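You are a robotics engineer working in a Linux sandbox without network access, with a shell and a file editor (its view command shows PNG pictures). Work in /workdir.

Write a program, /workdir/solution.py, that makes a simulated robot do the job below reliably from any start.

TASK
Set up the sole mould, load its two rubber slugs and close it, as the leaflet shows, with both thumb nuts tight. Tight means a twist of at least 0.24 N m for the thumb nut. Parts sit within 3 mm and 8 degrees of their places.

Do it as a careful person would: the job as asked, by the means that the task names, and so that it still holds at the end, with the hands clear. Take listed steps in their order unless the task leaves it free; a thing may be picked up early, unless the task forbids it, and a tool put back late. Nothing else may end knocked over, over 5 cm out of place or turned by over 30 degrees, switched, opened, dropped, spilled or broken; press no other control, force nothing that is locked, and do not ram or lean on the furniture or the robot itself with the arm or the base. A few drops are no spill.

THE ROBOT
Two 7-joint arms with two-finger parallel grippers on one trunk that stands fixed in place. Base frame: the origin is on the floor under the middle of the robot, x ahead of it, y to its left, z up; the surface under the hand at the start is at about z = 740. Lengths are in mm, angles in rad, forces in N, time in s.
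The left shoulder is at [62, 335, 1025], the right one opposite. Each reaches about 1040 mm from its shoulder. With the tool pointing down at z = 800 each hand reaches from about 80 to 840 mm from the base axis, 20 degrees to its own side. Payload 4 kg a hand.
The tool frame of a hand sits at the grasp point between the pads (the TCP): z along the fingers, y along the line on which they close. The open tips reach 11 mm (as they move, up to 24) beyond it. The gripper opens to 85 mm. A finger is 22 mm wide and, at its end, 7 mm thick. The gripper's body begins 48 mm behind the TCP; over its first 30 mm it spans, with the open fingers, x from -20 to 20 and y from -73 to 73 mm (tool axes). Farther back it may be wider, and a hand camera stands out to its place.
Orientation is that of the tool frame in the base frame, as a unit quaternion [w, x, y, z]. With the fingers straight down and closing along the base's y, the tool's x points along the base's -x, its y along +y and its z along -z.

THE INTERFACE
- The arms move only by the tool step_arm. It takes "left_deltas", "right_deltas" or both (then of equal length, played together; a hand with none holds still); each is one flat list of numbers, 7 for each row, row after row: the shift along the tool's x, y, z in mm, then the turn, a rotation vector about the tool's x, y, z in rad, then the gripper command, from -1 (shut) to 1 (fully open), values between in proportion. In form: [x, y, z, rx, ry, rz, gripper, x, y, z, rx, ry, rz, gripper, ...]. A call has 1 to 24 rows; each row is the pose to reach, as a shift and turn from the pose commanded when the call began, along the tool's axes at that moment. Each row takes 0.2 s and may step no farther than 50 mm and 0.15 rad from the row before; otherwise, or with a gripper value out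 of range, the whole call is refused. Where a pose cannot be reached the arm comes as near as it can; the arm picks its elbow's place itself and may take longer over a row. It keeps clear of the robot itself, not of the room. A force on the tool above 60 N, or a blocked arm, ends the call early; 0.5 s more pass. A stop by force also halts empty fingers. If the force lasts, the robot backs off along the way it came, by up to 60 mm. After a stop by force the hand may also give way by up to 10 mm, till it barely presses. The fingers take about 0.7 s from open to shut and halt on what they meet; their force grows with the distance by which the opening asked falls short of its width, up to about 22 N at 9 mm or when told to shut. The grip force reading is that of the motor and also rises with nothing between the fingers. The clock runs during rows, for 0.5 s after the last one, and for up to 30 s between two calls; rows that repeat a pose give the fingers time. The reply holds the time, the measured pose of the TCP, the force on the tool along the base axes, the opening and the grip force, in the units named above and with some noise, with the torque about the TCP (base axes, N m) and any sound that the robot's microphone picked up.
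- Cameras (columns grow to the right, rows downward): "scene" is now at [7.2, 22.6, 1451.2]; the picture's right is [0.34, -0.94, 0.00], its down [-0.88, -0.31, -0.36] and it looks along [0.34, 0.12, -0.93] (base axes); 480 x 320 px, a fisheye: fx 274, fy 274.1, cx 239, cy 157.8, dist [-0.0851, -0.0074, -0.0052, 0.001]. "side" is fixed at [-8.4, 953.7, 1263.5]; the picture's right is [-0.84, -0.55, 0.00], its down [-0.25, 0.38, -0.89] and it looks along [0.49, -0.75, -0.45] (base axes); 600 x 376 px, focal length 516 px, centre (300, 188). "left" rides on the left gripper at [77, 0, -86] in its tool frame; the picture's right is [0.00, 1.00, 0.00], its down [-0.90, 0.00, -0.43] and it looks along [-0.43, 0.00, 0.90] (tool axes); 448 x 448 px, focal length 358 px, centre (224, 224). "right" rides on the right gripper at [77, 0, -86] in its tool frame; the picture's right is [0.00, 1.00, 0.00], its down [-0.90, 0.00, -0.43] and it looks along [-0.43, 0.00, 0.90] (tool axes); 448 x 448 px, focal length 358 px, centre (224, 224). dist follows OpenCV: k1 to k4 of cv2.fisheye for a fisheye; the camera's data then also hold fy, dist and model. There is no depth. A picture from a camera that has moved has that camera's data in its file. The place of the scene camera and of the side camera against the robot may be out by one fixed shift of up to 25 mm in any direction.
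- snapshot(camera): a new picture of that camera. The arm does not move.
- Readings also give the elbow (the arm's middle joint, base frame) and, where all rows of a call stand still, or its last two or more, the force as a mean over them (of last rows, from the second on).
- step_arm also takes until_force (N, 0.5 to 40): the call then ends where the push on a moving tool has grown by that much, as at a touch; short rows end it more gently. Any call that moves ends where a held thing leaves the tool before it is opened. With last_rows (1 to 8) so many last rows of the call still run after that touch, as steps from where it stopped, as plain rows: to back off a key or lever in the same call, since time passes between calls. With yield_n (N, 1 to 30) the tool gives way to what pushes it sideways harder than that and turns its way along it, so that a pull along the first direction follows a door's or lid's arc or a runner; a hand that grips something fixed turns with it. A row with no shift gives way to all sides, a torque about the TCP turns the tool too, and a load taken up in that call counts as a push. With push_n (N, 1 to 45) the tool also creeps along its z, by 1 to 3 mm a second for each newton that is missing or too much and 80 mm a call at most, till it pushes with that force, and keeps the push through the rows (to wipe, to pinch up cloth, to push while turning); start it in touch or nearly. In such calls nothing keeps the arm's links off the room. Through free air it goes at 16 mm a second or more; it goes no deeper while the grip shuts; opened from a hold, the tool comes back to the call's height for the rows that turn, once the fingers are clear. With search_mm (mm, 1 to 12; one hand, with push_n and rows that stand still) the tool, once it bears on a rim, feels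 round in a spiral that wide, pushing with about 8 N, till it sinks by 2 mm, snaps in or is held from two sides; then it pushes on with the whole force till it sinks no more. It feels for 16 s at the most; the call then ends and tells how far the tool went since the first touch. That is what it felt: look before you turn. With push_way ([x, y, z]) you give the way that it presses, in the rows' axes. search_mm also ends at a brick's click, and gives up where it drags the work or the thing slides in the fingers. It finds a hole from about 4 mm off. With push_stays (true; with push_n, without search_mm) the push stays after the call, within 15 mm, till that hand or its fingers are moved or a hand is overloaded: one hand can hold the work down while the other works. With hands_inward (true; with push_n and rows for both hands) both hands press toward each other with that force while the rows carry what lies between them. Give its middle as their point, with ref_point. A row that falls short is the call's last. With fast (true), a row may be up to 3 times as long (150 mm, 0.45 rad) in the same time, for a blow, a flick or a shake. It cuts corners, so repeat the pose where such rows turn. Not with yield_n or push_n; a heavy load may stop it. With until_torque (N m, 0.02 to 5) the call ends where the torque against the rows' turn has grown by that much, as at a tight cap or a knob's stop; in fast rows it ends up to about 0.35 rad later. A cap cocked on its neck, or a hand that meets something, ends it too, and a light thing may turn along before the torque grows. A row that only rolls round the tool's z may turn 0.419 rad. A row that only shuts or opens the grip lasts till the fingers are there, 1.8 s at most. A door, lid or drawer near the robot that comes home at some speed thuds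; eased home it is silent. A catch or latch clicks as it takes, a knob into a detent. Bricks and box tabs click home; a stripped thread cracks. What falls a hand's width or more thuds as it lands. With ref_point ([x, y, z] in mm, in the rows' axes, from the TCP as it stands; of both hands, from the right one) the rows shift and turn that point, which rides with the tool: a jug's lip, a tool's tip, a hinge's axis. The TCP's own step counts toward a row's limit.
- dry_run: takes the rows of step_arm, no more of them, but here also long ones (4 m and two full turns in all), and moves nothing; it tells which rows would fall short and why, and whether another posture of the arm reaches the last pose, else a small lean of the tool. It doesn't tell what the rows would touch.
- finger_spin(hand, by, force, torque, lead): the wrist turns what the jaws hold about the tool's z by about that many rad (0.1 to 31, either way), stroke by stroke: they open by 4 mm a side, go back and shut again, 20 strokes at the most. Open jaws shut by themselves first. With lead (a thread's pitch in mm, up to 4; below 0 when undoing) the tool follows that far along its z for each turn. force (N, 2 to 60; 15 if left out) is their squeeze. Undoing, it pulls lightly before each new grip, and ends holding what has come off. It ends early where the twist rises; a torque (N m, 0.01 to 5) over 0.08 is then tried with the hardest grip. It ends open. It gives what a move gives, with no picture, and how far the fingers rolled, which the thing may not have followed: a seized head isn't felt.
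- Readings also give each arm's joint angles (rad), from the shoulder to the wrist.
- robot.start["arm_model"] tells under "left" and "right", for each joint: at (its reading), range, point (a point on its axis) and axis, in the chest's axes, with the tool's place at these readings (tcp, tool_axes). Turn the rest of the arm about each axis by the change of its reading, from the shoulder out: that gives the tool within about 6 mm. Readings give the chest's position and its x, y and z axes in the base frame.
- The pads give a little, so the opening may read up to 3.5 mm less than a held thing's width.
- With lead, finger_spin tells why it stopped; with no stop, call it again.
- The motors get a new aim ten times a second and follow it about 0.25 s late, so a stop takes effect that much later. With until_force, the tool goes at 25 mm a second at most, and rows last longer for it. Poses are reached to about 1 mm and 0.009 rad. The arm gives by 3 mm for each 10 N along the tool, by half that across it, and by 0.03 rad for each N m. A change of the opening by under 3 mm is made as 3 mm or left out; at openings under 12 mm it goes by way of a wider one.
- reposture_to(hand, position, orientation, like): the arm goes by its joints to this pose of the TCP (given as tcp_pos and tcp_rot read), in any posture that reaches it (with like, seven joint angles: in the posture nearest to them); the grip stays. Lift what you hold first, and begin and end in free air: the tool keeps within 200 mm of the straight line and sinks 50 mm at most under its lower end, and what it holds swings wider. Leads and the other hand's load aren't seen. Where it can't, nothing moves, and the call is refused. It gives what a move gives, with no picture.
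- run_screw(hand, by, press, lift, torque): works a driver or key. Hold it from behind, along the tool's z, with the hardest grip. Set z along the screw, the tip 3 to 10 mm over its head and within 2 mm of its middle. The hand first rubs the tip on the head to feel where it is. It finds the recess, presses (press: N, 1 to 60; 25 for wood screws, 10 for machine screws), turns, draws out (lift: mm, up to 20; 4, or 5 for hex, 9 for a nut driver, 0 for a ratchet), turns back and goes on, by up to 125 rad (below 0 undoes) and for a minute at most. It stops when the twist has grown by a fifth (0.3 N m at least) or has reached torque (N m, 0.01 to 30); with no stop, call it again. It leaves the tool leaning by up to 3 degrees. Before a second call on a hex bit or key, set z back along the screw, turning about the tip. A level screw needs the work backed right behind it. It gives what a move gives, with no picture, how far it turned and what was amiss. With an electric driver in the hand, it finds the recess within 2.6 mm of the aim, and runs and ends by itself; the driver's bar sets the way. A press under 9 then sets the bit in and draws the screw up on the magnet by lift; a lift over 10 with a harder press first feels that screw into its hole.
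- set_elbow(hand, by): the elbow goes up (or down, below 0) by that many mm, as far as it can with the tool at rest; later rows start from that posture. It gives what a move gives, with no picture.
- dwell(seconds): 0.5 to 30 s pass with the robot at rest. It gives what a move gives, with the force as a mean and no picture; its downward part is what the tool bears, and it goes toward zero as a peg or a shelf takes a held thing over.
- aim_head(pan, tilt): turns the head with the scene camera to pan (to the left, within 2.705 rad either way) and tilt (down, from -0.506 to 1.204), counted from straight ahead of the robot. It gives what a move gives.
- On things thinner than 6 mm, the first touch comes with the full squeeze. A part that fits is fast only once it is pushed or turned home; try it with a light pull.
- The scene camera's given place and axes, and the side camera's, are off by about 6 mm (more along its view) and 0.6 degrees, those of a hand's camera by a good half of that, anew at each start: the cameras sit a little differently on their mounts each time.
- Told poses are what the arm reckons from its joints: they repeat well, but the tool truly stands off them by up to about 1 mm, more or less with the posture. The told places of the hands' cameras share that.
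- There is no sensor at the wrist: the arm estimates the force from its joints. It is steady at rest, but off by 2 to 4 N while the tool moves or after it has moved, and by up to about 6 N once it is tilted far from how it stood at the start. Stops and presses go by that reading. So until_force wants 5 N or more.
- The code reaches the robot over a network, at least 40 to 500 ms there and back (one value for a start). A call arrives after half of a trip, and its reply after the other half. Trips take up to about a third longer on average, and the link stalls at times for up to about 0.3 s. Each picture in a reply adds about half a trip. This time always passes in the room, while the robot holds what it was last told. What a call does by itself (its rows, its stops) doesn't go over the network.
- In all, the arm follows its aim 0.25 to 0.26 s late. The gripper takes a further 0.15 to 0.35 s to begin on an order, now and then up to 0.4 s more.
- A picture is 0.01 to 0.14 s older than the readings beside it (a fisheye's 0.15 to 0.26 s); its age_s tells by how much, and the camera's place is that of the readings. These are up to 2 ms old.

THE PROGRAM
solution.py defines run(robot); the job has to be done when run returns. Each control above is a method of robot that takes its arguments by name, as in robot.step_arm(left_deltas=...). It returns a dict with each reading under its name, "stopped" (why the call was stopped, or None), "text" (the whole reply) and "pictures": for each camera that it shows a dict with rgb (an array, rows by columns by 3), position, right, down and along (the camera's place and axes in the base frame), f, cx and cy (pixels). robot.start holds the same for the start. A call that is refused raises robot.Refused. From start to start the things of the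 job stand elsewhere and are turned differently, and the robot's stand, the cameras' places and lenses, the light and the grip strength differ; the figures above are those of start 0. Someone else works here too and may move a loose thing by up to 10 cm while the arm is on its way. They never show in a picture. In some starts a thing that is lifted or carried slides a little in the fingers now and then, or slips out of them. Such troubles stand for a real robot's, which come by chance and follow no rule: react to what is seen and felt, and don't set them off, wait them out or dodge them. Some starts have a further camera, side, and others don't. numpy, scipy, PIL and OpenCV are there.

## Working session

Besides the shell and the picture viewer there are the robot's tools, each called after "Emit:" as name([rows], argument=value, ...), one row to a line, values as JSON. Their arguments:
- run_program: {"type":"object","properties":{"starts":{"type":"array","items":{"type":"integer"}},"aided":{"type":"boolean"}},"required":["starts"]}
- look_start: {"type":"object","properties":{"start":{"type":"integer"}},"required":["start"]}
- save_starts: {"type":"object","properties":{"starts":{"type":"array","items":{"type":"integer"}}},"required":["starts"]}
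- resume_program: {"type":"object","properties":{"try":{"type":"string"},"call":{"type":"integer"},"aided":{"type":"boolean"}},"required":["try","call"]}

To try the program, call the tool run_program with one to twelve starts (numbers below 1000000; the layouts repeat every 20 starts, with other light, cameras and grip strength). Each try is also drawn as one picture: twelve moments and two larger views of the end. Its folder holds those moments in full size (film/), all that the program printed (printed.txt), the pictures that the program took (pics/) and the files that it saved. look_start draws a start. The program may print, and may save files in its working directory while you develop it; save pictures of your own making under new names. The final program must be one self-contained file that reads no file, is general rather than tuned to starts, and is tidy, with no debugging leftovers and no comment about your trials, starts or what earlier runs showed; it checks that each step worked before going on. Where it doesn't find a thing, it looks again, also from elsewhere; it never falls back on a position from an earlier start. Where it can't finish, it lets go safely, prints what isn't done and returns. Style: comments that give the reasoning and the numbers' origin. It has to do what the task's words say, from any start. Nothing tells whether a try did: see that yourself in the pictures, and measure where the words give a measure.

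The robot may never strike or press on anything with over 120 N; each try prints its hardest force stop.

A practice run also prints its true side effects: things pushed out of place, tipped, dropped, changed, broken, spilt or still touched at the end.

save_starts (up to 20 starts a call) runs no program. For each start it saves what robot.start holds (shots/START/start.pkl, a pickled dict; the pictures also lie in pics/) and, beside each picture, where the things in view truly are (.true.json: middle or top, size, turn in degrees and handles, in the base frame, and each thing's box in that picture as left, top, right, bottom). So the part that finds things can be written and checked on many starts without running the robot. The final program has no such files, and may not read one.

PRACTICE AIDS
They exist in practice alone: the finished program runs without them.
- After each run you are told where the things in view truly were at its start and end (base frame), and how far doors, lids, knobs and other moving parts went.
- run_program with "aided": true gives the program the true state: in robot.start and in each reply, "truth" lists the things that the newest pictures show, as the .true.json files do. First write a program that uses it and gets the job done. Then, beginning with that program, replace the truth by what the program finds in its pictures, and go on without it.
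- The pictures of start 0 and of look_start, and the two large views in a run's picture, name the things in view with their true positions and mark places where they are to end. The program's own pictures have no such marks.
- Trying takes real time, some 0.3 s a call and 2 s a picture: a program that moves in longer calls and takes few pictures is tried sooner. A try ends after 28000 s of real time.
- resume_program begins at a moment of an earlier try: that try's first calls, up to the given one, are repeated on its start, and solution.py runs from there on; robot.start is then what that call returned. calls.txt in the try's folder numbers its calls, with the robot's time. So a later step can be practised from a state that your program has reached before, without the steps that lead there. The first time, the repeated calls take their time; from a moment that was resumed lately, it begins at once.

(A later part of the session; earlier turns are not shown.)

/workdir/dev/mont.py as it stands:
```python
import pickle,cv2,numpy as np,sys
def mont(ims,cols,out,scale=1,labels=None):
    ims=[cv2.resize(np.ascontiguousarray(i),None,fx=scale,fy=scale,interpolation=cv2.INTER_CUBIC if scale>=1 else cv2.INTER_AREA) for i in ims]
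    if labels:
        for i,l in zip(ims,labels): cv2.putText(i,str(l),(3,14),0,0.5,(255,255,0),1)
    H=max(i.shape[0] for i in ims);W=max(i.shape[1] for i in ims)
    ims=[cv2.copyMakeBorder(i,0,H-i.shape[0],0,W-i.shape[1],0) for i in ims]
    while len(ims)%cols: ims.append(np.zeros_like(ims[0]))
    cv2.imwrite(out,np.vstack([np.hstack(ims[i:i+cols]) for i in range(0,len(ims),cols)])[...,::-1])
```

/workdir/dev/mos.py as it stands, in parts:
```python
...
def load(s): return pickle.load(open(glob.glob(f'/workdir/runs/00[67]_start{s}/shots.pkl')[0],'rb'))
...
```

```bash
cd /workdir; cat src/c_vision.py
```

```text
# ----------------------------------------------------------------------------
# Matching models to hand-camera pictures
# ----------------------------------------------------------------------------
TABLE = 740.0

# A material's colour is a stretch in the plane of log(red / green) and
# log(blue / green), after the table's green has been brought to TABLE_GREEN:
# its two ends, its width, and the range of its green level. Metals run from
# pale in a highlight to deep in the shade.
TABLE_GREEN = (-0.24, -0.205, 140)
COLOURS = {
    "stripe": ((0.7, -0.08), (1.0, -0.1), 0.12, (15, 200)),
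    "red": ((0.7, -0.2), (1.3, -0.3), 0.15, (8, 200)),
    "blue": ((-0.35, 0.45), (-0.7, 0.9), 0.15, (10, 220)),
    "brass": ((0.08, -0.5), (0.24, -1.2), 0.10, (20, 400)),
    "copper": ((0.27, -0.33), (0.65, -0.85), 0.07, (25, 400)),
    "wood": ((0.15, -0.24), (0.20, -0.36), 0.05, (40, 240)),
    "rubber": ((0.09, -0.09), (0.17, -0.18), 0.04, (50, 240)),
    "silver": ((-0.07, -0.01), (0.0, 0.01), 0.035, (70, 400)),
    "black": ((-0.04, 0.0), (0.0, 0.03), 0.03, (15, 110)),
    "mat": ((-0.13, 0.09), (-0.10, 0.06), 0.04, (30, 150)),
    "steel": ((-0.12, -0.08), (0.0, 0.03), 0.05, (30, 400)),
    "table": ((-0.27, -0.25), (-0.18, -0.15), 0.05, (40, 240)),
}
RANDOM = np.random.default_rng(0)
BINS = 8  # edges are sorted by direction, 22.5 degrees to a bin


def tip(width):
    """How far the fingertips stand beyond the TCP: each swings on a 57 mm link."""
    return 24.3 - 57 + np.sqrt(57 ** 2 - ((width - 12) / 2) ** 2)


def finger_solids(width):
    """Pads, their backs and the links, in tool axes, measured in pictures of the hand."""
    y, z = width / 2, tip(width)
    solids = []
    for side in (-1, 1):
        links = [(y, z - 37.5), (y + 16, z - 37.5), (y + 33, z - 44), (68, -90), (6, -80)]
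        solids += [block((-11, 11), (side * y, side * (y + 7.5)), (z - 37.5, z)),
                   block((-7.5, 7.5), (side * (y + 7.5), side * (y + 14)), (z - 37.5, z - 6)),
                   Solid([(x, side * b, c) for b, c in links for x in ((-15, 15) if c > z - 40 else (-20, 20))])]
    return solids


def dot(a, b):
    return np.einsum("...i,...i->...", a, b)


def colour_gains(images):
    """Gains that bring the table, the one large green thing in view, to its standard colour."""
    pixels = np.vstack([image[::4, ::4].reshape(-1, 3) for image in images]).astype(float) + 1
    red, green, blue = pixels[(pixels[:, 1] > 1.1 * pixels[:, [0, 2]].max(1)) & (pixels[:, 1] > 50)].T
    standard = np.exp([TABLE_GREEN[0], 0, TABLE_GREEN[1]]) * TABLE_GREEN[2]
    return standard / np.median(green) / (np.median(red / green), 1, np.median(blue / green))


class View:
    """One picture of a hand camera. Its hand holds the camera's mount error and colour gains."""

    def __init__(self, picture, hand):
        axes = Rotation.from_matrix(np.transpose([picture["right"], picture["down"], picture["along"]]))
        self.told = pose(picture["position"], axes.as_matrix())
        self.hand, self.tool, self.width = hand, hand.pose.copy(), hand.width
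        self.image, self.f = np.asarray(picture["rgb"]), picture["f"]
        self.centre = np.array([picture["cx"], picture["cy"]]) - 0.5
        self.limit = np.array(self.image.shape[1::-1]) - 1
        self.colours = {}
        self.find_edges()
        self.clear()

    @property
    def pose(self):
        return self.told @ self.hand.mount

    def find_edges(self):
        """Thin colour edges to a fraction of a pixel and, by direction, the nearest one to each pixel."""
        image = cv2.GaussianBlur(self.image.astype(np.float32), (0, 0), 0.7)
        gx, gy = cv2.Scharr(image, -1, 1, 0) / 32, cv2.Scharr(image, -1, 0, 1) / 32
        xx, yy, xy = dot(gx, gx), dot(gy, gy), 2 * dot(gx, gy)
        strength = np.sqrt((xx + yy + np.hypot(xx - yy, xy)) / 2)
        a, b = cv2.GaussianBlur(xx - yy, (0, 0), 1), cv2.GaussianBlur(xy, (0, 0), 1)
        steady, angle = np.sqrt(np.hypot(a, b)), np.arctan2(b, a) / 2
        v, u = np.indices(strength.shape, np.float32)
        nx, ny = np.cos(angle), np.sin(angle)
        far_back, back, ahead, far_ahead = [cv2.remap(strength, u + s * nx, v + s * ny, cv2.INTER_LINEAR)
                                            for s in (-2.5, -1, 1, 2.5)]
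        # The median is the grain. The rim of a soft shadow is a ramp, not a ridge.
        floor = 1.8 * np.median(steady) + 0.012 * image.mean(2)
        on = (strength > back) & (strength >= ahead) & (steady > floor)
        on &= strength - np.minimum(far_back, far_ahead) > 0.7 * floor
        _, labels, stats, _ = cv2.connectedComponentsWithStats(on.astype(np.uint8))
        on &= stats[labels, cv2.CC_STAT_AREA] >= 4
        s = (ahead - back) / (2 * np.maximum(2 * strength - back - ahead, 1e-6))
        exact = np.dstack([u + s * nx, v + s * ny])
        self.nearest = np.full((BINS, *on.shape, 2), 127, np.int8)  # the way there, in 1/8 px
        for i in range(BINS):
            chosen = on & (np.cos(2 * (angle - i * np.pi / BINS)) > np.cos(2 * np.pi / BINS))
            if chosen.any():
                _, labels = cv2.distanceTransformWithLabels((~chosen).astype(np.uint8), cv2.DIST_L2, 5,
                                                            labelType=cv2.DIST_LABEL_PIXEL)
                way = exact[chosen][labels - 1] - np.dstack([u, v])
                self.nearest[i] = np.clip(np.round(8 * way), -127, 127)

    def colour(self, name):
        """How well each pixel fits a material, from 0 to 1."""
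        if name not in self.colours:
            one, other, width, (dark, bright) = COLOURS[name]
            image = cv2.GaussianBlur(self.image.astype(np.float32), (0, 0), 1.2) * self.hand.gains
            logs = np.log(image + 6)
            off, stretch = logs[..., ::2] - logs[..., 1:2] - one, np.subtract(other, one)
            off -= np.clip(off @ stretch / (stretch @ stretch), 0, 1)[..., None] * stretch
            fits = np.exp(-dot(off, off) / (2 * width ** 2)) * (image[..., 1] > dark) * (image[..., 1] < bright)
            self.colours[name] = fits.astype(np.float16)
        return self.colours[name]

    def clear(self):
        """Forget all that was drawn into the view but the fingers."""
        self.depth = np.full(self.image.shape[:2], 5000, np.float32)
        self.draw(finger_solids(self.width), self.tool, 1.0)

    def draw(self, solids, T, grow=0.0):
        """Enter solids in the depth map, which tells what is hidden behind them."""
        M = inv(T) @ self.pose
        for solid in solids:
            corners = apply(inv(M), solid.corners)
            pixels = corners[:, :2] / np.maximum(corners[:, 2:], 1) * self.f + self.centre
            u0, v0 = np.clip(pixels.min(0) - 4, 0, self.limit).astype(int)
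            u1, v1 = np.clip(pixels.max(0) + 4, 0, self.limit).astype(int)
            if u0 < u1 and v0 < v1 and corners[:, 2].max() > 1:
                v, u = np.mgrid[v0:v1 + 1:2, u0:u1 + 1:2] + 0.5
                rays = np.dstack([(np.dstack([u, v]) - self.centre) / self.f, np.ones(u.shape)])
                enter, leave = solid.span(M[:3, 3], rays @ M[:3, :3].T, grow)
                hits = np.where((enter < leave) & (enter > 0), enter, 5000).repeat(2, 0).repeat(2, 1)
                window = self.depth[v0:v1 + 1, u0:u1 + 1]
                np.minimum(window, hits[:window.shape[0], :window.shape[1]], out=window)

    def pixels(self, points):
        """For points in the camera's axes: place in the picture, nearest pixel, and whether in sight."""
        exact = points[..., :2] / np.maximum(points[..., 2:], 1) * self.f + self.centre
        whole = np.clip(np.rint(exact), 0, self.limit).astype(int)
        u, v = whole[..., 0], whole[..., 1]
        seen = (u > 2) & (v > 2) & (u < self.limit[0] - 2) & (v < self.limit[1] - 2) & (points[..., 2] > 30)
        return exact, whole, seen & (self.depth[v, u] > points[..., 2] - 3)

    def sees(self, points):
        return self.pixels(apply(inv(self.pose), points))[2]

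    def match(self, edges, poses):
        """Compare model edges with the picture's, for many poses at once.

        For each pose and edge: whether it is in sight, the distance to the
        nearest edge of the same direction and the part of it across the edge
        (pixels), the point, and how the edge moves in the picture as that
        point moves (camera axes).
        """
        M = inv(self.pose) @ poses
        turned = M[:, :3, :3].transpose(0, 2, 1)
        points, ways = edges[:, :3] @ turned + M[:, None, :3, 3], edges[:, 3:6] @ turned
        eye = -(turned @ M[:, :3, 3:])[..., 0]
        facing = ((eye @ edges[:, 6:9].T > dot(edges[:, :3], edges[:, 6:9]))
                  | (eye @ edges[:, 9:12].T > dot(edges[:, :3], edges[:, 9:12])))
        across = np.cross(points, ways)
        barrel = edges[:, 12] > 0
        if barrel.any():
            # The line of sight grazes a barrel a little short of its widest.
            radius, aside, way = edges[barrel, 12:], across[:, barrel], ways[:, barrel]
            near = np.minimum(radius / np.maximum(norm(aside), 1e-6)[..., None], 1)
            points[:, barrel] += radius * (unit(aside) * np.sqrt(1 - near ** 2) + np.cross(unit(aside), way) * near)
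            across[:, barrel] = np.cross(points[:, barrel], way)
            facing[:, barrel] = near[..., 0] < 0.3
        across /= np.maximum(norm(across[..., :2]), 1e-6)[..., None]
        exact, whole, seen = self.pixels(points)
        bins = np.rint(np.arctan2(across[..., 1], across[..., 0]) * BINS / np.pi).astype(int) % BINS
        way = self.nearest[bins, whole[..., 1], whole[..., 0]] / 8 + whole - exact
        miss = dot(way, across[..., :2])
        distance = np.sqrt(miss ** 2 + 0.3 * np.maximum(dot(way, way) - miss ** 2 - 0.5, 0))
        return facing & seen, distance, miss, points, across * self.f / np.maximum(points[..., 2:], 1)

    def tint(self, shape, skin, poses):
        """Summed colour fit and count of the skin points that face upwards and are in sight.

        Metal sides mirror the green table, so only upper faces show a part's own colour.
        """
        M = inv(self.pose) @ poses
        turned = M[:, :3, :3].transpose(0, 2, 1)
        points = skin[:, :3] @ turned + M[:, None, :3, 3]
        _, whole, seen = self.pixels(points)
        seen &= (poses[:, 2, :3] @ skin[:, 3:].T > 0.7) & (dot(skin[:, 3:] @ turned, unit(points)) < -0.3)
        return (self.colour(shape.colour)[whole[..., 1], whole[..., 0]] * seen).sum(1, dtype=float), seen.sum(1)


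def unhidden(shape, T, view):
    """The edges that the thing does not hide from this view by itself."""
    edges = shape.edges
    ways = apply(inv(T), view.pose[:3, 3]) - edges[:, :3]
    free = np.ones(len(edges), bool)
    for solid in shape.solids:
        enter, leave = solid.span(edges[:, :3], unit(ways), -0.6)
        free &= (enter > leave) | (leave < 3) | ((edges[:, 12] > 0) & (enter < 0))
    return edges[free]


def agreement(distance, scale):
    return 1 / (1 + (distance / scale) ** 2) ** 2


def pull(view, edges, poses, scale):
    """One view's share of a least-squares step.

    Returns weights, misses, and their slopes against a move of the thing
    (base axes, about its middle) and against a move of the camera (its axes).
    """
    seen, distance, miss, points, slope = view.match(edges, poses)
    # Neighbouring edge points share their errors: a view counts as some 40 readings.
    weight = seen * agreement(distance, scale) / scale ** 2 * 40 / np.maximum(seen.sum(1, keepdims=True), 40)
    middle = apply(inv(view.pose), poses[:, None, :3, 3])
    to_base = view.pose[:3, :3].T
    moved = np.concatenate([slope @ to_base, np.radians(np.cross(points - middle, slope)) @ to_base], -1)
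    return weight, miss, moved, points, slope


def stepped(poses, steps):
    out = poses.copy()
    out[:, :3, 3] += steps[:, :3]
    out[:, :3, :3] = spin(steps[:, 3:]) @ poses[:, :3, :3]
    return out


def offsets(poses, others):
    return np.hstack([poses[:, :3, 3] - others[:, :3, 3],
                      rotvec(poses[:, :3, :3] @ others[:, :3, :3].transpose(0, 2, 1))])


def stiffness(give, axes=np.eye(3)):
    """The weight of what is known beforehand: give is its spread in x, y, z and about them."""
    frame = np.kron(np.eye(2), axes)
    return frame @ np.diag(1 / np.square(give, dtype=float)) @ frame.T


def fit(views, edges, poses, known, scales, anchors=None):
    """Draw poses onto the pictures' edges, reaching less far (in pixels) at each step."""
    anchors = poses if anchors is None else anchors
    for scale in scales:
        lhs, rhs = known, offsets(anchors, poses) @ known
        for view, some in zip(views, edges):
            weight, miss, moved, _, _ = pull(view, some, poses, scale)
            weighted = (moved * weight[..., None]).transpose(0, 2, 1)
            lhs, rhs = lhs + weighted @ moved, rhs + (weighted @ miss[..., None])[..., 0]
        poses = stepped(poses, np.linalg.solve(lhs, rhs[..., None])[..., 0])
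    return poses


def rate(shape, views, edges, skin, poses, scale):
    """Share of a thing's edges that the pictures show, and share of its skin with the right colour."""
    hits = count = tinted = area = 0
    for view, some in zip(views, edges):
        seen, distance = view.match(some, poses)[:2]
        hits, count = hits + (seen * agreement(distance, scale)).sum(1), count + seen.sum(1)
        a, b = view.tint(shape, skin, poses)
        tinted, area = tinted + a, area + b
    return hits / np.maximum(count, 0.2 * len(edges[0]) + 1), tinted / np.maximum(area, 1)


def thinned(rows, n):
    return rows[RANDOM.permutation(len(rows))[:n]]


def scatter(T, n, spread, axes=np.eye(3)):
    """T itself and n - 1 random poses round it."""
    steps = (RANDOM.normal(size=(n, 6)) * spread) @ np.kron(np.eye(2), axes).T
    steps[0] = 0
    return stepped(np.repeat(T[None], n, axis=0), steps)


def best_of(shape, views, seeds, known, anchors=None, scale=1.8):
    """Let many guesses settle on a sample of the edges, and keep the best."""
    up = seeds[0, 2, :3]
    edges = [thinned(shape.edges[np.maximum(shape.edges[:, 6:9] @ up, shape.edges[:, 9:12] @ up) > -0.8], 130)]
    edges, skin = edges * len(views), thinned(shape.skin[shape.skin[:, 3:] @ up > 0.3], 80)
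    poses = fit(views, edges, seeds, known, (8, 6, 4, 3, 2, 2), anchors)
    outline, tint = rate(shape, views, edges, skin, poses, scale)
    return poses[np.argmax(outline * (0.3 + tint))]


def refine(shape, views, T, known, anchor=None, scale=1.8):
    """The exact pose near T, with the ratings of its outline and its colour."""
    edges = [unhidden(shape, T, view) for view in views]
    poses = fit(views, edges, T[None], known, np.array([1.7, 1.1, 0.8, 0.6, 0.6]) * scale,
                None if anchor is None else anchor[None])
    outline, tint = rate(shape, views, edges, shape.skin, poses, scale)
    return poses[0], outline[0], tint[0]
```

```bash
cd /workdir; cat src/d_scene.py; cat dev/lib.py dev/par.sh dev/arm1.py
```

```text
# ----------------------------------------------------------------------------
# What stands where
# ----------------------------------------------------------------------------
PARTS = (LID, SILVER, RED, TOE, HEEL, INSERT, NUT, SLUG, COLLAR, GUIDE_PIN, CORE_PIN)
TABLE_AREA = ((120, -620), (1000, 900))  # all that the hands can reach or sweep
FLAT = stiffness((20, 20, 0.05, 0.02, 0.02, 20))
FREE = stiffness((15, 15, 8, 10, 10, 20))
ON_SIDE, UPSIDE_DOWN = turn(y=90), turn(x=180)
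# Roughly where the rest of the station stands on the table, in the mould's axes, and how widely to search.
STATION = ((MAT, (-290, -40, 0), 15), (MAT, (290, -40, 0), 15), (CORE_RACK, (290, 30, 9), 8),
           (GUIDE_RACK, (290, 85, 9), 8), (LEAFLET, (60, 160, 0), 25))


class Thing:
    def __init__(self, shape, T, score=1.0):
        self.shape, self.pose, self.score = shape, T, score

    @property
    def place(self):
        return self.pose[:3, 3]

    def contains(self, points):
        local = apply(inv(self.pose), points)
        return any((local @ solid.planes[:, :3].T + solid.planes[:, 3] < 0).all(1).any()
                   for solid in self.shape.solids)

    def overlaps(self, other):
        return any(a.contains(apply(b.pose, [solid.corners.mean(0) for solid in b.shape.solids]))
                   for a, b in ((self, other), (other, self)))


class Relief:
    """The height of the table and the given things over a grid."""

    def __init__(self, things, area=TABLE_AREA, step=3.0):
        self.low, self.step = np.array(area[0], float), step
        self.grid = np.dstack(np.meshgrid(*[np.arange(a, b, step) for a, b in zip(*area)], indexing="ij"))
        self.height = np.full(self.grid.shape[:2], TABLE, np.float32)
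        self.widened = {}
        for thing in things:
            for solid in thing.shape.solids:
                corners = apply(thing.pose, solid.corners)
                window = tuple(slice(a.min(), a.max() + 1) for a in self.cells(corners))
                above = np.insert(self.grid[window], 2, 2000, axis=2)
                enter, leave = solid.span(apply(inv(thing.pose), above), -thing.pose[2, :3])
                self.height[window] = np.maximum(self.height[window], np.where(enter < leave, 2000 - enter, 0))

    def cells(self, points):
        index = np.clip(np.rint((points[..., :2] - self.low) / self.step), 0, np.array(self.height.shape) - 1)
        return index[..., 0].astype(int), index[..., 1].astype(int)

    def disc(self, radius):
        return cv2.getStructuringElement(cv2.MORPH_ELLIPSE, (2 * int(round(radius / self.step)) + 1,) * 2)

    def under(self, points, margin=0):
        """The greatest height within margin of each point."""
        if margin not in self.widened:
            self.widened[margin] = cv2.dilate(self.height, self.disc(margin))
        return self.widened[margin][self.cells(points)]

    def floor(self):
        """The heights without what is too narrow to lie on, such as pins and racks."""
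        return cv2.morphologyEx(self.height, cv2.MORPH_OPEN, self.disc(16))


def around(point, radius):
    return np.maximum(point[:2] - radius, TABLE_AREA[0]), np.minimum(point[:2] + radius, TABLE_AREA[1])


def rests(shape):
    """The ways in which a thing may be found lying."""
    if shape is NUT:
        return np.eye(4), ON_SIDE, UPSIDE_DOWN
    if shape is GUIDE_PIN:
        return ON_SIDE,  # standing, it is only ever in a rack or where the robot put it
    return (np.eye(4), ON_SIDE) if shape.repeats == 0 else (np.eye(4),)


def shown(view, thing):
    """The share of a thing that a view has in sight."""
    points = apply(thing.pose, thing.shape.edges[::3, :3])
    return view.sees(points[points[:, 2] >= np.median(points[:, 2]) - 0.5]).mean()


def best_views(views, thing, count=4):
    worth = [shown(view, thing) / norm(view.told[:3, 3] - thing.place) for view in views]
    return [views[i] for i in np.argsort(worth)[::-1][:count] if worth[i] > 0.3 * max(worth)]


def guesses(shape, rest, views, relief, floor, taken, most):
    """Likely poses: where a map of the thing's colour best fits its outline from above."""
    skin = apply(rest, shape.skin[shape.skin[:, 3:] @ rest[2, :3] > 0.7, :3])
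    level = floor + shape.depth(rest)
    points = np.dstack([relief.grid, level + skin[:, 2].mean()])
    total, count = np.zeros(floor.shape, np.float32), np.zeros(floor.shape, np.float32)
    for view in views:
        local = apply(inv(view.pose), points)
        _, whole, seen = view.pixels(local)
        weight = seen * (250 / np.maximum(norm(local), 100)) ** 2
        total += weight * view.colour(shape.colour)[whole[..., 1], whole[..., 0]]
        count += weight
    colour = np.where(taken, 0, total / np.maximum(count, 0.3))
    if colour.max() < 0.2:
        return []
    period = shape.repeats if abs(rest[2, 2]) > 0.5 else 180
    reach = norm(skin[:, :2]).max()
    yaws = np.arange(0, max(period, 1), np.clip(400 / reach, 4, 30))
    half = int(reach / relief.step) + 4
    maps = []
    for yaw in yaws:
        inside = np.zeros((2 * half + 1,) * 2, np.float32)
        inside[tuple((np.rint(apply(turn(z=yaw), skin)[:, :2] / relief.step).astype(int) + half).T)] = 1
        inside = cv2.morphologyEx(inside, cv2.MORPH_CLOSE, relief.disc(shape.step * 0.6))
        beside = cv2.dilate(inside, relief.disc(10)) - cv2.dilate(inside, relief.disc(4))
        maps.append(cv2.filter2D(colour, -1, inside / inside.sum() - 0.7 * beside / beside.sum()))
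    best = np.max(maps, axis=0)
    peaks = np.argwhere((best == cv2.dilate(best, relief.disc(max(6, min(reach / 2, 20))))) & (best > 0.15))
    peaks = sorted(map(tuple, peaks), key=lambda cell: -best[cell])[:most]
    return [shift(*relief.grid[cell], level[cell]) @ turn(z=yaws[np.argmax([m[cell] for m in maps])]) @ rest
            for cell in peaks]


def score(outline, tint):
    return outline * min(1.0, 0.25 + 1.5 * tint)


def settle(shape, views, guess, levels):
    """Search round a rough pose for the thing, flat on one of the levels or leaning."""
    side = abs(guess[2, 2]) < 0.5
    n = 24 if shape.repeats == 0 else 100
    slack = 2 + shape.radius / 15
    seeds = scatter(guess, n, (slack, slack, 0, 0, 0, 6))
    if shape.repeats == 360 or (side and shape in (GUIDE_PIN, NUT)):
        seeds[1::2, :3, :3] = spin([0, 0, 180]) @ seeds[1::2, :3, :3]
    seeds[n // 2:] = stepped(seeds[n // 2:], RANDOM.normal(size=(n // 2, 6)) * (0, 0, slack, 7, 7, 0))
    T, *ratings = refine(shape, views, best_of(shape, views, seeds, FREE), FREE)
    found = Thing(shape, T, score(*ratings))
    # Most things do lie flat, and knowing so makes the pose much surer.
    flat = levelled(T)
    foot = T[2, 3] - shape.depth(flat)
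    for level in levels(T):
        if abs(level - foot) < 5 and gap(flat, T)[1] < 3 + 100 / shape.radius:
            on_level, *ratings = refine(shape, views, raised(flat, level - foot), FLAT)
            if score(*ratings) > found.score - 0.03:
                found = Thing(shape, on_level, score(*ratings) + 0.03)
    return found


def levelled(T):
    """The nearest pose with the thing's own z upright, upside down or level."""
    axis = T[:3, 2]
    aim = UP * np.sign(axis[2]) if abs(axis[2]) > 0.7 else unit(axis * (1, 1, 0))
    return pose(T[:3, 3], spin(swing(axis, aim)) @ T[:3, :3])


def calibrate(hand, views, fixtures):
    """Solve for the camera's seat on its mount together with the places of the fixtures.

    The mount is out by some 3 mm and 0.35 degrees; views of the same edges
    from different sides tell that apart from where the edges are.
    """
    pairs = [(i, view, unhidden(thing.shape, thing.pose, view))
             for i, thing in enumerate(fixtures) for view in views if shown(view, thing) > 0.15]
    mount = stiffness((2, 2, 2.5, 0.25, 0.25, 0.25))
    for scale in (6, 5, 4, 3, 2, 1.5, 1.2, 1.2):
        lhs = np.kron(np.eye(len(fixtures) + 1), FLAT)
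        lhs[:6, :6] = mount
        rhs = np.zeros(len(lhs))
        rhs[:6] = -mount @ np.r_[hand.mount[:3, 3], rotvec(hand.mount[:3, :3])]
        for i, view, edges in pairs:
            weight, miss, moved, points, slope = [a[0] for a in pull(view, edges, fixtures[i].pose[None], scale)]
            slopes = np.hstack([-slope, -np.radians(np.cross(points, slope)), moved])
            where = np.r_[0:6, 6 * i + 6:6 * i + 12]
            lhs[np.ix_(where, where)] += slopes.T * weight @ slopes
            rhs[where] += slopes.T * weight @ miss
        steps = np.linalg.solve(lhs, rhs).reshape(-1, 6)
        hand.mount = hand.mount @ pose(steps[0, :3], spin(steps[0, 3:]))
        for thing, step in zip(fixtures, steps[1:]):
            thing.pose = stepped(thing.pose[None], step[None])[0]


class Scene:
    def __init__(self):
        self.fixtures = []  # base, mats, racks, leaflet
        self.fitted = []    # parts that are in their places
        self.loose = []

    def things(self, without=None):
        return [thing for thing in self.fixtures + self.fitted + self.loose if thing is not without]

    def fixture(self, shape):
        return next((thing for thing in self.fixtures if thing.shape is shape), None)

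    def draw(self, views, things):
        for view in views:
            view.clear()
            for thing in things:
                if thing.shape is not MAT:
                    view.draw(thing.shape.solids, thing.pose)

    def levels(self, T):
        """Heights of the level faces under a pose; the table and a mat count even under a rack."""
        below = [thing for thing in self.fixtures + self.fitted if norm(thing.place - T[:3, 3]) < 220]
        return {TABLE} | {float(Relief([thing], around(T[:3, 3], 2), 2).height.max()) for thing in below}

    def find_fixtures(self, views):
        """Find the base by its stripe, then the rest of the station round it; False if there is no base.

        The cameras are not yet calibrated, so edges may be some pixels off, and
        the two cameras' pictures are not mixed.
        """
        def search(shape, guess, spread, n):
            near = best_views(views, Thing(shape, guess), 8)
            near = [view for view in near if view.hand is near[0].hand][:5]
            if not near:
                return Thing(shape, guess, 0.0)
            seeds = scatter(guess, n, (spread, spread, 0, 0, 0, 3))
            T, *ratings = refine(shape, near, best_of(shape, near, seeds, FLAT, scale=3), FLAT, scale=3)
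            return Thing(shape, T, score(*ratings))

        self.draw(views, [])
        relief = Relief([])
        found = [search(BASE, guess @ flip, 8, 60) for flip in (np.eye(4), pose((0, -120, 0)) @ turn(z=180))
                 for guess in guesses(BASE, np.eye(4), views, relief, relief.floor(), False, 6)]
        self.fixtures = sorted((thing for thing in found if thing.score > 0.5), key=lambda thing: -thing.score)[:1]
        if self.fixtures:
            table = raised(self.mould(), TABLE - self.mould()[2, 3])
            self.fixtures += [search(shape, table @ pose(place) @ pose(shape.origin), spread, 250)
                              for shape, place, spread in STATION]
        return bool(self.fixtures)

    def mould(self):
        """The axes in which the parts are drawn."""
        return self.fixture(BASE).pose @ pose(-BASE.origin)

    def racked_pins(self):
        """Where guide pins would stand in the racks; pictures have to confirm them."""
        return [Thing(GUIDE_PIN, rack.pose @ shift(x, y, GUIDE_PIN.origin[2] - rack.shape.origin[2]))
                for rack in self.fixtures if rack.shape is GUIDE_RACK for x, y in RACK_HOLES]

    def update(self, views, shapes, area=TABLE_AREA, log=None):
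        """Check the loose things that the views show well, and add new ones of these shapes."""
        self.draw(views, self.fixtures + self.fitted)
        for thing in list(self.loose):
            near = best_views(views, thing)
            if near and max(shown(view, thing) for view in near) > 0.8:
                T, *ratings = refine(thing.shape, near, thing.pose, stiffness((2, 2, 0.5, 0.5, 0.5, 2)))
                thing.pose, thing.score = T, score(*ratings)
                if log is not None: log.append(thing)
                if thing.score < 0.35:
                    self.loose.remove(thing)
        self.draw(views, self.things())
        for colour in dict.fromkeys(shape.colour for shape in shapes):
            relief = Relief(self.things(), area)
            alike = [thing for thing in self.things() if thing.shape.colour == colour or thing.shape is LEAFLET]
            taken = Relief(alike, area).under(relief.grid, 4) > TABLE
            found = []
            for shape in (shape for shape in shapes if shape.colour == colour):
                for rest in rests(shape):
                    for guess in guesses(shape, rest, views, relief, relief.floor(), taken, 4 if shape.repeats else 10):
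                        near = best_views(views, Thing(shape, guess))
                        if near:
                            found.append(settle(shape, near, guess, self.levels))
            for thing in sorted(found, key=lambda thing: -thing.score):
                if not any(map(thing.overlaps, self.things())):
                    if log is not None: log.append(thing)
                    if thing.score > 0.5:
                        self.loose.append(thing)
                        for view in views:
                            view.draw(thing.shape.solids, thing.pose)
import glob,pickle,time,sys
sys.path.insert(0,'/workdir/dev')
for f in sorted(glob.glob('/workdir/src/*.py')): exec(compile(open(f).read(),f,'exec'))
from mont import mont
np.set_printoptions(suppress=True,linewidth=200,precision=2)
class FakeHand:
    def __init__(s,side): s.side=side;s.mount=np.eye(4);s.gains=np.ones(3,np.float32);s.width=85
def quatpose(p,q): return pose(p,Rotation.from_quat(np.roll(q,-1)).as_matrix())
def survey(n):
    S=pickle.load(open(glob.glob(f'/workdir/runs/00[67]_start{n}/shots.pkl')[0],'rb'))
    H={k:FakeHand(k) for k in('left','right')};V=[];T={}
    for k in H: H[k].gains=colour_gains([x[1]['rgb'] for x in S if x[0]==k])
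    for x in S:
        H[x[0]].pose=quatpose(x[2],x[3]);V.append(View(x[1],H[x[0]]))
        for t in x[5] or []: T[(t['name'],tuple(t['centre']))]=t
    return H,V,list(T.values())
def overlay(view,items,s=1,gamma=0.8):
    im=cv2.resize((255*(view.image/255.)**gamma).astype(np.uint8),None,fx=s,fy=s,interpolation=cv2.INTER_CUBIC)
    for shape,T in items:
        seen,d,miss,P,_=view.match(unhidden(shape,T,view),T[None]);uv=view.pixels(P)[0][0]
        for p,k,dd in zip(uv,seen[0],d[0]):
            if k: cv2.circle(im,tuple(np.round((p+.5)*s-.5).astype(int)),0 if s<2 else 1,(255,0,255) if dd>1.2 else (0,255,255),-1)
    return im
def crop(view,items,centre,r,out=300,gamma=0.8):
    c=apply(inv(view.pose),centre);uv=view.pixels(c[None])[0][0];rp=r*view.f/c[2];s=out/(2*rp)
    A=np.array([[s,0,out/2-s*uv[0]],[0,s,out/2-s*uv[1]]]);im=cv2.warpAffine((255*(view.image/255.)**gamma).astype(np.uint8),A,(out,out),flags=cv2.INTER_CUBIC)
    for shape,T in items:
        seen,d,miss,P,_=view.match(unhidden(shape,T,view),T[None]);q=view.pixels(P)[0][0]*s+A[:,2]
        for p,k,dd in zip(q,seen[0],d[0]):
            if k: cv2.circle(im,tuple(np.round(p).astype(int)),1,(255,0,255) if dd>1.2 else (0,255,255),-1)
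    return im
export OMP_NUM_THREADS=1 OPENBLAS_NUM_THREADS=1
(python3 $1 0 1 2 3 4 5 6 7 8 9 > o1.txt 2>&1 & python3 $1 10 11 12 13 14 15 16 17 18 19 > o2.txt 2>&1; wait); cat o1.txt o2.txt
def tip(w): return 24.3-57+np.sqrt(57**2-((w-12)/2)**2)
class Arm:
    def __init__(s,robot,side):
        s.robot=robot;s.side=side;s.read(robot.start);s.aim=s.T.copy();s.opening=85 if s.width>80 else (s.width if s.squeeze<5 else 0)
        s.shoulder=np.array([62,335 if side=='left' else -335,1025.])
    def read(s,o):
        s.o=o;g=lambda k:np.array(o[s.side+'_'+k],float)
        s.T=pose(g('tcp_pos'),Rotation.from_quat(np.roll(g('tcp_rot'),-1)).as_matrix());s.width=float(g('gripper_width'));s.squeeze=float(g('gripper_force'))
        s.force=g('contact_force');s.q=g('joint angles');s.elbow=g('elbow');s.torque=g('wrist_torque')
    def roll(s,T):
        z=T[:3,2];v=T[:3,3]-309.4*z-s.shoulder;d=min(norm(v),734.);e=unit(v);a=(421**2-314.4**2+d*d)/(2*d)
        E=a*e+np.sqrt(421**2-a*a)*unit(UP-e*e[2]);f=unit(v-E);u=unit(f-z*(f@z))
        return np.degrees(np.arctan2(np.cross(u,T[:3,0])@-z,u@T[:3,0])),E+s.shoulder
    def send(s,poses,**kw):
        for i in range(0,len(poses),20):
            rows=[];ch=poses[i:i+20]
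            for P in ch:
                D=inv(s.aim)@P;rows+=[*D[:3,3],*np.radians(rotvec(D[:3,:3])),s.opening/42.5-1]
            o=s.robot.step_arm(**{s.side+'_deltas':[float(x) for x in rows]},**kw);s.read(o)
            short=[v for k,v in o.items() if 'reach' in k]
            if short: print('SHORT',short)
            if o['stopped'] or short or kw.get('push_n') or kw.get('yield_n'): s.aim=s.T.copy();return o
            s.aim=ch[-1].copy()
        return o
    def line(s,T,step=45,hold=0,**kw):
        d,a=gap(s.aim,T);n=int(max(1,np.ceil(max(d/step,a/8))))
        return s.send([blend(s.aim,T,i/n) for i in range(1,n+1)]+[T]*hold,**kw)
    def across(s,T):
        def split(T):
            t=swing(-UP,T[:3,2]);return t,heading(spin(-t)@T[:3,0])
        A=s.aim;(ta,ya),(tb,yb)=split(A),split(T)
        ra=np.degrees(s.q[6])*(-1 if s.side=='left' else 1)
        want=heading(T[:3,3]-s.shoulder)-heading(A[:3,3]-s.shoulder)+s.roll(T)[0]-ra
        dy=want+wrap(yb-ya-want)
        n=int(np.ceil(max(1,gap(A,T)[0]/40,(abs(dy)+norm(tb-ta))/8)))
        return s.send([pose(A[:3,3]+(T[:3,3]-A[:3,3])*u,spin(ta+(tb-ta)*u)@spin([0,0,ya+dy*u+180])@DOWN[:3,:3]) for u in np.arange(1,n+1)/n])
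    def travel(s,T,z=890):
        if s.aim[2,3]<z-1:s.line(raised(s.aim,z-s.aim[2,3]))
        s.across(raised(T,max(0,z-T[2,3])))
        if norm(s.roll(s.T)[1]-s.elbow)>60:
            e=s.elbow;o=s.robot.set_elbow(hand=s.side,by=200);s.read(o);print('elbow',e,s.elbow,s.roll(s.T)[1].round(),gap(s.T,s.aim),o['time_s'])
        s.line(T,hold=1)
        for k in range(2):
            if gap(s.T,T)[0]>0.9 or gap(s.T,T)[1]>0.6: s.aim=s.T.copy();s.line(T,hold=1)
    def grip(s,w): s.opening=w;return s.send([s.aim])
    def snap(s): return s.robot.snapshot(camera=s.side)['pictures'][s.side]
    def st(s,tag): print(tag,s.o['time_s'],s.T[:3,3],'F',s.force,'M',s.torque,'w',s.width,s.squeeze,(s.o['stopped'] or '')[:70],[(k,v) for k,v in s.o.items() if 'sound' in k or 'heard' in k])
```

View /workdir/start0/pics/000_side.png

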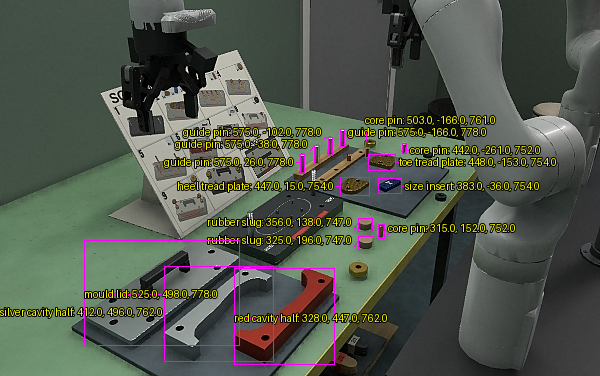

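```bash
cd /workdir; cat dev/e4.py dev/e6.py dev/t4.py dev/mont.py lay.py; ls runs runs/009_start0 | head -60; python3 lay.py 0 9
```

```text
def run(robot):
    L=Arm(robot,'left');R=Arm(robot,'right')
    shots=[]
    def v(A,x,y,pitch):
        sy=335 if A.side=='left' else -335
        az=np.degrees(np.arctan2(y-sy,x+77-62));yaw=min(0,az-45) if A.side=="left" and y>300 else min(0,az-10)
        Rr=Rz(yaw)@Ry(pitch)@DOWN
        A.go(np.array([x,y,1070])-Rr@np.array([77,0,-86]),Rr)
        o=robot.snapshot(camera=A.side);shots.append((A.side,o['pictures'][A.side],A.last[A.side+'_tcp_pos'],A.last[A.side+'_tcp_rot'],A.last[A.side+'_joint angles'],o.get('truth')))
    R.go([R.p[0],min(R.p[1],-250),1040])
    rows=[(300,12),(490,12),(600,-10)]
    for k,y in enumerate((200,410,620)):
        for x,pt in (rows if k%2==0 else rows[::-1])[:3]:
            if y>500 and x>550: x,pt=560,-12
            v(L,x,y,pt)
    L.go([450,550,1040])
    for k,y in enumerate((-40,-290)):
        for x,pt in (rows if k%2==0 else rows[::-1]): v(R,x,y,pt)
    pickle.dump(shots,open('shots.pkl','wb'))
import pickle
BASE=pose((490.5,220,764))@turn(z=-90)
def run(robot):
    np.set_printoptions(suppress=True,linewidth=200,precision=1)
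    L=Arm(robot,'left');R=Arm(robot,'right');shots=[]
    def snap(tag,A=L): shots.append((tag,A.side,A.snap(),A.T.copy(),A.width));pickle.dump(shots,open('shots.pkl','wb'))
    R.travel(pose((300,-550,1000))@turn(z=-90)@DOWN)
    def move(name,P,Q,gx,gy,gyaw,w,tipz,op,clear,off=(0,0),mode='search',release=True):
        G=shift(gx,gy,tipz+tip(w))@turn(z=gyaw)@DOWN
        L.grip(w+op);L.travel(raised(P@G,45),900);snap(name+' above');L.line(P@G,step=15,hold=1);L.grip(0);L.st(name+' grip')
        L.line(raised(P@G,30),step=15);snap(name+' lifted');L.st(' lifted')
        Q=shift(*off)@Q
        L.travel(raised(Q@G,clear),920);snap(name+' hover');L.st(' hover');print('   err',L.T[:3,3]-raised(Q@G,clear)[:3,3])
        L.line(raised(Q@G,-3),step=2.5,until_force=8);L.st(' down');print('   left',L.T[:3,3]-(Q@G)[:3,3])
        if L.T[2,3]-(Q@G)[2,3]>1.5:
            snap(name+' blocked')
            o=L.send([L.aim]*2,push_n=12,**({'search_mm':4} if mode=='search' else {}));print(o['text'][:600] if name=='guide' and off[0]==2.5 else [(k,v) for k,v in o.items() if not k.startswith(('left','right','chest','head','text','truth'))]);L.st(' search');print('   left',L.T[:3,3]-(Q@G)[:3,3])
        if release:
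            L.grip(w+8);L.line(raised(L.aim,60));snap(name+' done')
    for p,h,off,mode in (((575,26,749),(-74,40),(2.5,0),'search'),((575,-38,749),(-74,-40),(0,1.2),'push'),((575,-102,749),(74,40),(0,0),'search'),((575,-166,749),(74,-40),(0,0),'search')):
        move('guide',pose(p)@turn(z=-90),BASE@shift(*h,-16),0,0,0,10,42,16,24,off,mode)
    move('silver',pose((412,496,749))@turn(z=-89)@shift(0,-26.2),BASE,0,39.8,0,24.5,13,16,48)
    move('red',pose((328,447,749))@turn(z=-90)@shift(0,26.2),BASE,0,-40.2,0,24,13,16,48)
    move('lid',pose((525,498,756))@turn(z=-89),BASE@shift(z=26),0,0,0,14,28,20,40)
    move('collar',pose((268.6,-58.7,740))@turn(z=-90),BASE@shift(-106,0,34),0,0,0,24,2,16,32)
    move('nut',pose((296.3,282.5,740))@turn(z=-90),BASE@shift(-106,0,44),0,0,0,30,5,16,22,mode='push',release=False)
    snap('nut on')
    for k in range(5):
        o=robot.finger_spin(hand='left',by=20.0,force=15,torque=0.32,lead=1.5);L.read(o);L.aim=L.T.copy();L.st('spin');print(L.q,[(k,v) for k,v in o.items() if not k.startswith(('left','right','chest','head','text','truth'))]);snap('spun')
        if k==0: print(o['text'])
    L.opening=50;L.line(raised(L.aim,80));snap('end')
exec(open('lib.py').read())
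def fixtures(n):
    H,V,T=survey(n);sc=Scene();t=time.time();sc.find_fixtures(V);t1=time.time()-t
    sc.draw(V,[])
    calibrate(H['right'],[v for v in V if v.hand.side=='right'],sc.fixtures[2:5])
    calibrate(H['left'],[v for v in V if v.hand.side=='left'],sc.fixtures[:2])
    for t in sc.fixtures: t.pose,*r=refine(t.shape,best_views(V,t,6),t.pose,FLAT);t.score=score(*r)
    return H,V,T,sc,t1
if __name__=='__main__':
  for n in map(int,sys.argv[1:]):
    H,V,T,sc,t1=fixtures(n);M=inv(sc.mould())
    g=sorted([t['centre'] for t in T if t['name']=='guide pin'],key=lambda c:-c[1])[0]
    print(n,f'{t1:.0f}s',(sc.mould()[:2,3]-g[:2]).round(1),*[f"{t.shape.name[:4]} {apply(M,t.place)[:2].round(0)} {heading((M@t.pose)[:3,0]):.1f} {t.score:.2f}" for t in sc.fixtures[1:]],f'{sc.fixtures[0].score:.2f}',flush=True)
import pickle,cv2,numpy as np,sys
def mont(ims,cols,out,scale=1,labels=None):
    ims=[cv2.resize(np.ascontiguousarray(i),None,fx=scale,fy=scale,interpolation=cv2.INTER_CUBIC if scale>=1 else cv2.INTER_AREA) for i in ims]
    if labels:
        for i,l in zip(ims,labels): cv2.putText(i,str(l),(3,14),0,0.5,(255,255,0),1)
    H=max(i.shape[0] for i in ims);W=max(i.shape[1] for i in ims)
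    ims=[cv2.copyMakeBorder(i,0,H-i.shape[0],0,W-i.shape[1],0) for i in ims]
    while len(ims)%cols: ims.append(np.zeros_like(ims[0]))
    cv2.imwrite(out,np.vstack([np.hstack(ims[i:i+cols]) for i in range(0,len(ims),cols)])[...,::-1])
import json,glob,pickle,sys
ab={'core pin':'C','guide pin':'G','heel tread plate':'heel','toe tread plate':'toe','size insert':'size','rubber slug':'S','red cavity half':'red','silver cavity half':'sil','mould lid':'lid'}
for s in map(int,sys.argv[1:]):
    T={}
    for f in glob.glob(f'shots/{s}/pics/*.true.json'):
        for t in json.load(open(f))['things']:
            T[(t['name'],tuple(t['centre']))]=t
    st=pickle.load(open(f'shots/{s}/start.pkl','rb'))
    out=[];g=0
    for k in sorted(T):
        t=T[k]; n=ab.get(t['name'],t['name']); c=[int(x) for x in t['centre']]
        if n=='G':
            g+=1
            if g>1: continue
        out.append(f"{n}({c[0]},{c[1]},{c[2]}"+('' if n in 'CGS' else f" y{int(t['yaw'])}")+(f" t{t['tilt']}" if t['tilt'] else '')+')')
    print(s,'side' in st['pictures'],g,' '.join(out))
runs:
002_start1
003_start0
004_start0
005_start0
006_start1
006_start10
006_start2
006_start3
006_start4
006_start5
006_start6
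006_start7
006_start8
006_start9
007_start0
007_start11
007_start12
007_start13
007_start14
007_start15
007_start16
007_start17
007_start18
007_start19
008_start0
009_start0

runs/009_start0:
calls.txt
film
film.png
pics
printed.txt
shots.pkl
solution.py
0 True 4 C(315,152,752) C(442,-261,752) C(503,-166,761) C(520,-102,761) G(575,-166,778) heel(447,15,754 y-90) lid(525,498,778 y-89) red(328,447,762 y-90) S(325,196,747) S(356,138,747) sil(412,496,762 y-89) size(383,-36,754 y167) toe(448,-153,754 y-90)
9 True 4 C(520,-166,761) C(520,-102,761) C(569,78,745 t90) C(599,188,752) G(575,-166,778) heel(312,64,754 y-114) lid(536,591,777 y-80 t6) red(324,413,762 y81) S(354,157,747) S(625,128,747) sil(425,510,762 y-90) size(461,-89,754 y-76) toe(448,-153,754 y-90)
```

```bash
cd /workdir; python3 -c "
import pickle,numpy as np
s=pickle.load(open('shots/0/start.pkl','rb'))
print([k for k in s])
for side in ('left','right'):
  m=s['arm_model'][side]
  js=m['joints'] if isinstance(m,dict) and 'joints' in m else m
  print([(np.round(np.degrees(j['range'])).tolist()) for j in js])
"; cut -c1-220 runs/009_start0/printed.txt | sed -n 1,45p; cut -c1-260 runs/009_start0/printed.txt | tail -32
```

```text
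['stopped', 'text', 'time_s', 'left_tcp_pos', 'left_tcp_rot', 'left_contact_force', 'left_wrist_torque', 'left_gripper_width', 'left_gripper_force', 'left_joint angles', 'left_elbow', 'right_tcp_pos', 'right_tcp_rot', 'right_contact_force', 'right_wrist_torque', 'right_gripper_width', 'right_gripper_force', 'right_joint angles', 'right_elbow', 'chest position', 'chest axes', 'head pan, tilt', 'pictures', 'arm_model']
elbow [ 281.    91.9 1292. ] [ 292.2  121.  1305.9] [ 322.  178. 1316.] (np.float64(0.17320508075691482), np.float64(0.1985081808125672)) 11.7
guide grip 15.3 [575.2  26.5 814.8] F [-1.2  0.1 -0.1] M [-0.  -0.3  0.1] w 9.9 21.2  []
 lifted 16.5 [574.8  25.9 845.2] F [-0.5 -1.  -2.6] M [ 0.1 -0.2 -0.1] w 9.9 22.1  []
elbow [ 263.   251.  1384.9] [ 262.9  284.  1390. ] [ 266.  317. 1393.] (np.float64(0.31622776601680197), np.float64(0.08098342045850174)) 20.8
 hover 22.0 [532.7 294.4 838.3] F [-2.5 -0.8 -0.5] M [ 0.2 -0.4 -0. ] w 9.9 21.7  []
   err [-0.3  0.4  0. ]
 down 24.0 [533.3 294.3 829.7] F [-2.3 -0.8  0.3] M [ 0.1 -0.3  0. ] w 9.9 21.6 stopped in row 7 (left hand): the force on the tool changed by as much []
   left [ 0.3  0.3 15.4]
time_s: 29.6
left_tcp_pos: [529.1, 295.9, 810.7]
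left_tcp_rot: [0.005, 0.707, 0.707, 0.001]
left_contact_force: [-0.7, -0.7, 0.7]
left_mean force: [-2.3, -0.99, 6.08]
left_wrist_torque: [0.06, -0.24, 0.08]
left_gripper_width: 9.9
left_gripper_force: 21.6
left_joint angles: [0.218, 0.668, 0.229, 1.761, -0.22, 0.728, -1.443]
left_elbow: [317.0, 278.9, 1353.8]
right_tcp_pos: [300.0, -549.9, 1000.1]
right_tcp_rot: [0.0, 0.708, 0.706, 0.0]
right_contact_force: [-1.1, 0.7, 1.1]
right_mean force: [-1.29, 0.93, 0.96]
right_wrist_torque: [-0.02, -0.14, 0.08]
right_gripper_width: 85.1
right_gripper_forc
 search 29.6 [529.1 295.9 810.7] F [-0.7 -0.7  0.7] M [ 0.1 -0.2  0.1] w 9.9 21.6 stopped in row 2 (left hand): it sank and bears again, or is held from []
   left [-3.9  1.9 -3.6]
guide grip 41.8 [574.3 -38.4 815.7] F [-1.6 -1.9  1.1] M [ 0.3 -0.3 -0. ] w 9.9 21.7  []
 lifted 42.7 [574.8 -38.4 845.5] F [-2.7  0.5 -1.8] M [-0.1 -0.6  0. ] w 9.9 21.7  []
 hover 47.3 [450.3 295.6 838.3] F [-0.3 -1.5 -0.8] M [ 0.2 -0.1  0.1] w 0.0 18.1  []
   err [-0.2  0.4  0. ]
 down 50.2 [450.5 295.2 811.6] F [-1.1  0.2  0.3] M [-0.1 -0.1  0.1] w 0.0 18.4  []
   left [ 0.   0.  -2.7]
guide grip 61.2 [ 574.6 -102.6  815.1] F [-1.1 -0.1 -0.4] M [-0.1 -0.3  0. ] w 9.9 21.9  []
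 lifted 62.4 [ 575.  -102.1  845.4] F [-1.5 -0.1 -1.4] M [-0.1 -0.3 -0.1] w 9.9 21.7  []
 hover 66.6 [530.3 146.2 838. ] F [-2.4 -0.4 -2. ] M [ 0.  -0.4 -0.1] w 9.9 21.8  []
   err [-0.2  0.2 -0.3]
 down 69.4 [530.2 145.8 814.1] F [-3.2 -0.4  4.6] M [ 0.1 -0.3  0.1] w 9.9 21.5  []
   left [-0.3 -0.2 -0.2]
guide grip 80.8 [ 574.8 -166.3  815.1] F [-1.3 -0.8  0. ] M [ 0.  -0.2 -0.1] w 9.9 22.0  []
 lifted 81.8 [ 574.6 -165.9  844.8] F [-2.1 -0.7 -2.2] M [ 0.  -0.5 -0. ] w 9.9 21.6  []
SHORT ['row 2 (row 2: joint 4 at its end (1 is at the shoulder); short by 13.0 mm and 0.0 rad)']
elbow [ 193.8  202.  1403.1] [ 203.9  226.  1406.1] [ 218.  259. 1409.] (np.float64(0.282842712474623), np.float64(0.30322585045874023)) 88.8
 hover 89.9 [449.7 145.9 838. ] F [-2.1  0.2 -1. ] M [-0.1 -0.4 -0. ] w 9.9 21.6  []
   err [-0.8 -0.1 -0.3]
time_s: 292.3
left_tcp_pos: [489.5, 326.4, 841.3]
left_tcp_rot: [-0.001, 0.256, 0.967, 0.002]
left_contact_force: [-2.0, -1.3, 0.0]
left_mean force: [-1.94, -1.18, -0.81]
left_wrist_torque: [0.09, -0.41, -0.06]
left_gripper_width: 47.6
left_gripper_force: 0.2
left_joint angles: [-0.623, 0.817, -1.03, 1.836, 0.841, 1.004, 2.889]
left_elbow: [301.0, 514.0, 1316.9]
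right_tcp_pos: [299.8, -549.9, 1000.1]
right_tcp_rot: [0.0, 0.708, 0.706, 0.0]
right_contact_force: [-1.9, 2.3, 1.1]
right_mean force: [-1.96, 2.18, 0.94]
right_wrist_torque: [-0.37, -0.32, -0.06]
right_gripper_width: 85.1
right_gripper_force: 0.0
right_joint angles: [-0.241, 0.096, 0.559, 1.929, -0.056, 1.133, 2.389]
right_elbow: [100.9, -347.0, 1442.9]
chest position: [-0.1, -0.0, 1024.9]
chest axes: [[1.0, 0.0, 0.0], [0.0, 1.0, 0.0], [0.0, 0.0, 1.0]]
head pan, tilt: [0.342, 1.201]
fingers rolled: 14.661
strokes: 7
spin 335.1 [489.6 326.3 839.5] F [-1.8 -0.9 -0.6] M [ 0.2 -0.3 -0.1] w 47.6 0.0 the twist at the wrist rose to the torque asked for []
[-0.2  0.6 -0.2  1.9  0.2  0.7  0.5] [('stopped', 'the twist at the wrist rose to the torque asked for'), ('time_s', 335.1), ('fingers rolled', 4.136), ('strokes', 4), ('pictures', {})]
spin 349.6 [489.7 326.2 839.4] F [-2.1 -1.   0. ] M [ 0.1 -0.4 -0.1] w 47.6 0.2 the twist at the wrist rose to the torque asked for []
[-0.3  0.6 -0.4  1.9  0.3  0.8  1. ] [('stopped', 'the twist at the wrist rose to the torque asked for'), ('time_s', 349.6), ('fingers rolled', 0.401), ('strokes', 2), ('pictures', {})]
spin 368.8 [489.5 326.1 839.7] F [-0.8  0.3 -1. ] M [-0.  -0.1  0. ] w 47.6 0.0 the twist at the wrist rose to the torque asked for []
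[-0.5  0.7 -0.8  1.8  0.6  0.9  2.1] [('stopped', 'the twist at the wrist rose to the torque asked for'), ('time_s', 368.8), ('fingers rolled', 1.868), ('strokes', 3), ('pictures', {})]
spin 381.0 [489.2 326.1 839.9] F [-0.8  0.4 -0.5] M [-0.1 -0.2 -0.1] w 47.6 0.1 the twist at the wrist rose to the torque asked for []
[-0.5  0.7 -0.8  1.8  0.7  0.9  2.3] [('stopped', 'the twist at the wrist rose to the torque asked for'), ('time_s', 381.0), ('fingers rolled', 0.035), ('strokes', 2), ('pictures', {})]Traceback (most recent call last):
  File "<string>", line 8, in <module>
    print([(np.round(np.degrees(j['range'])).tolist()) for j in js])
                                ~^^^^^^^^^
TypeError: string indices must be integers, not 'str'
```

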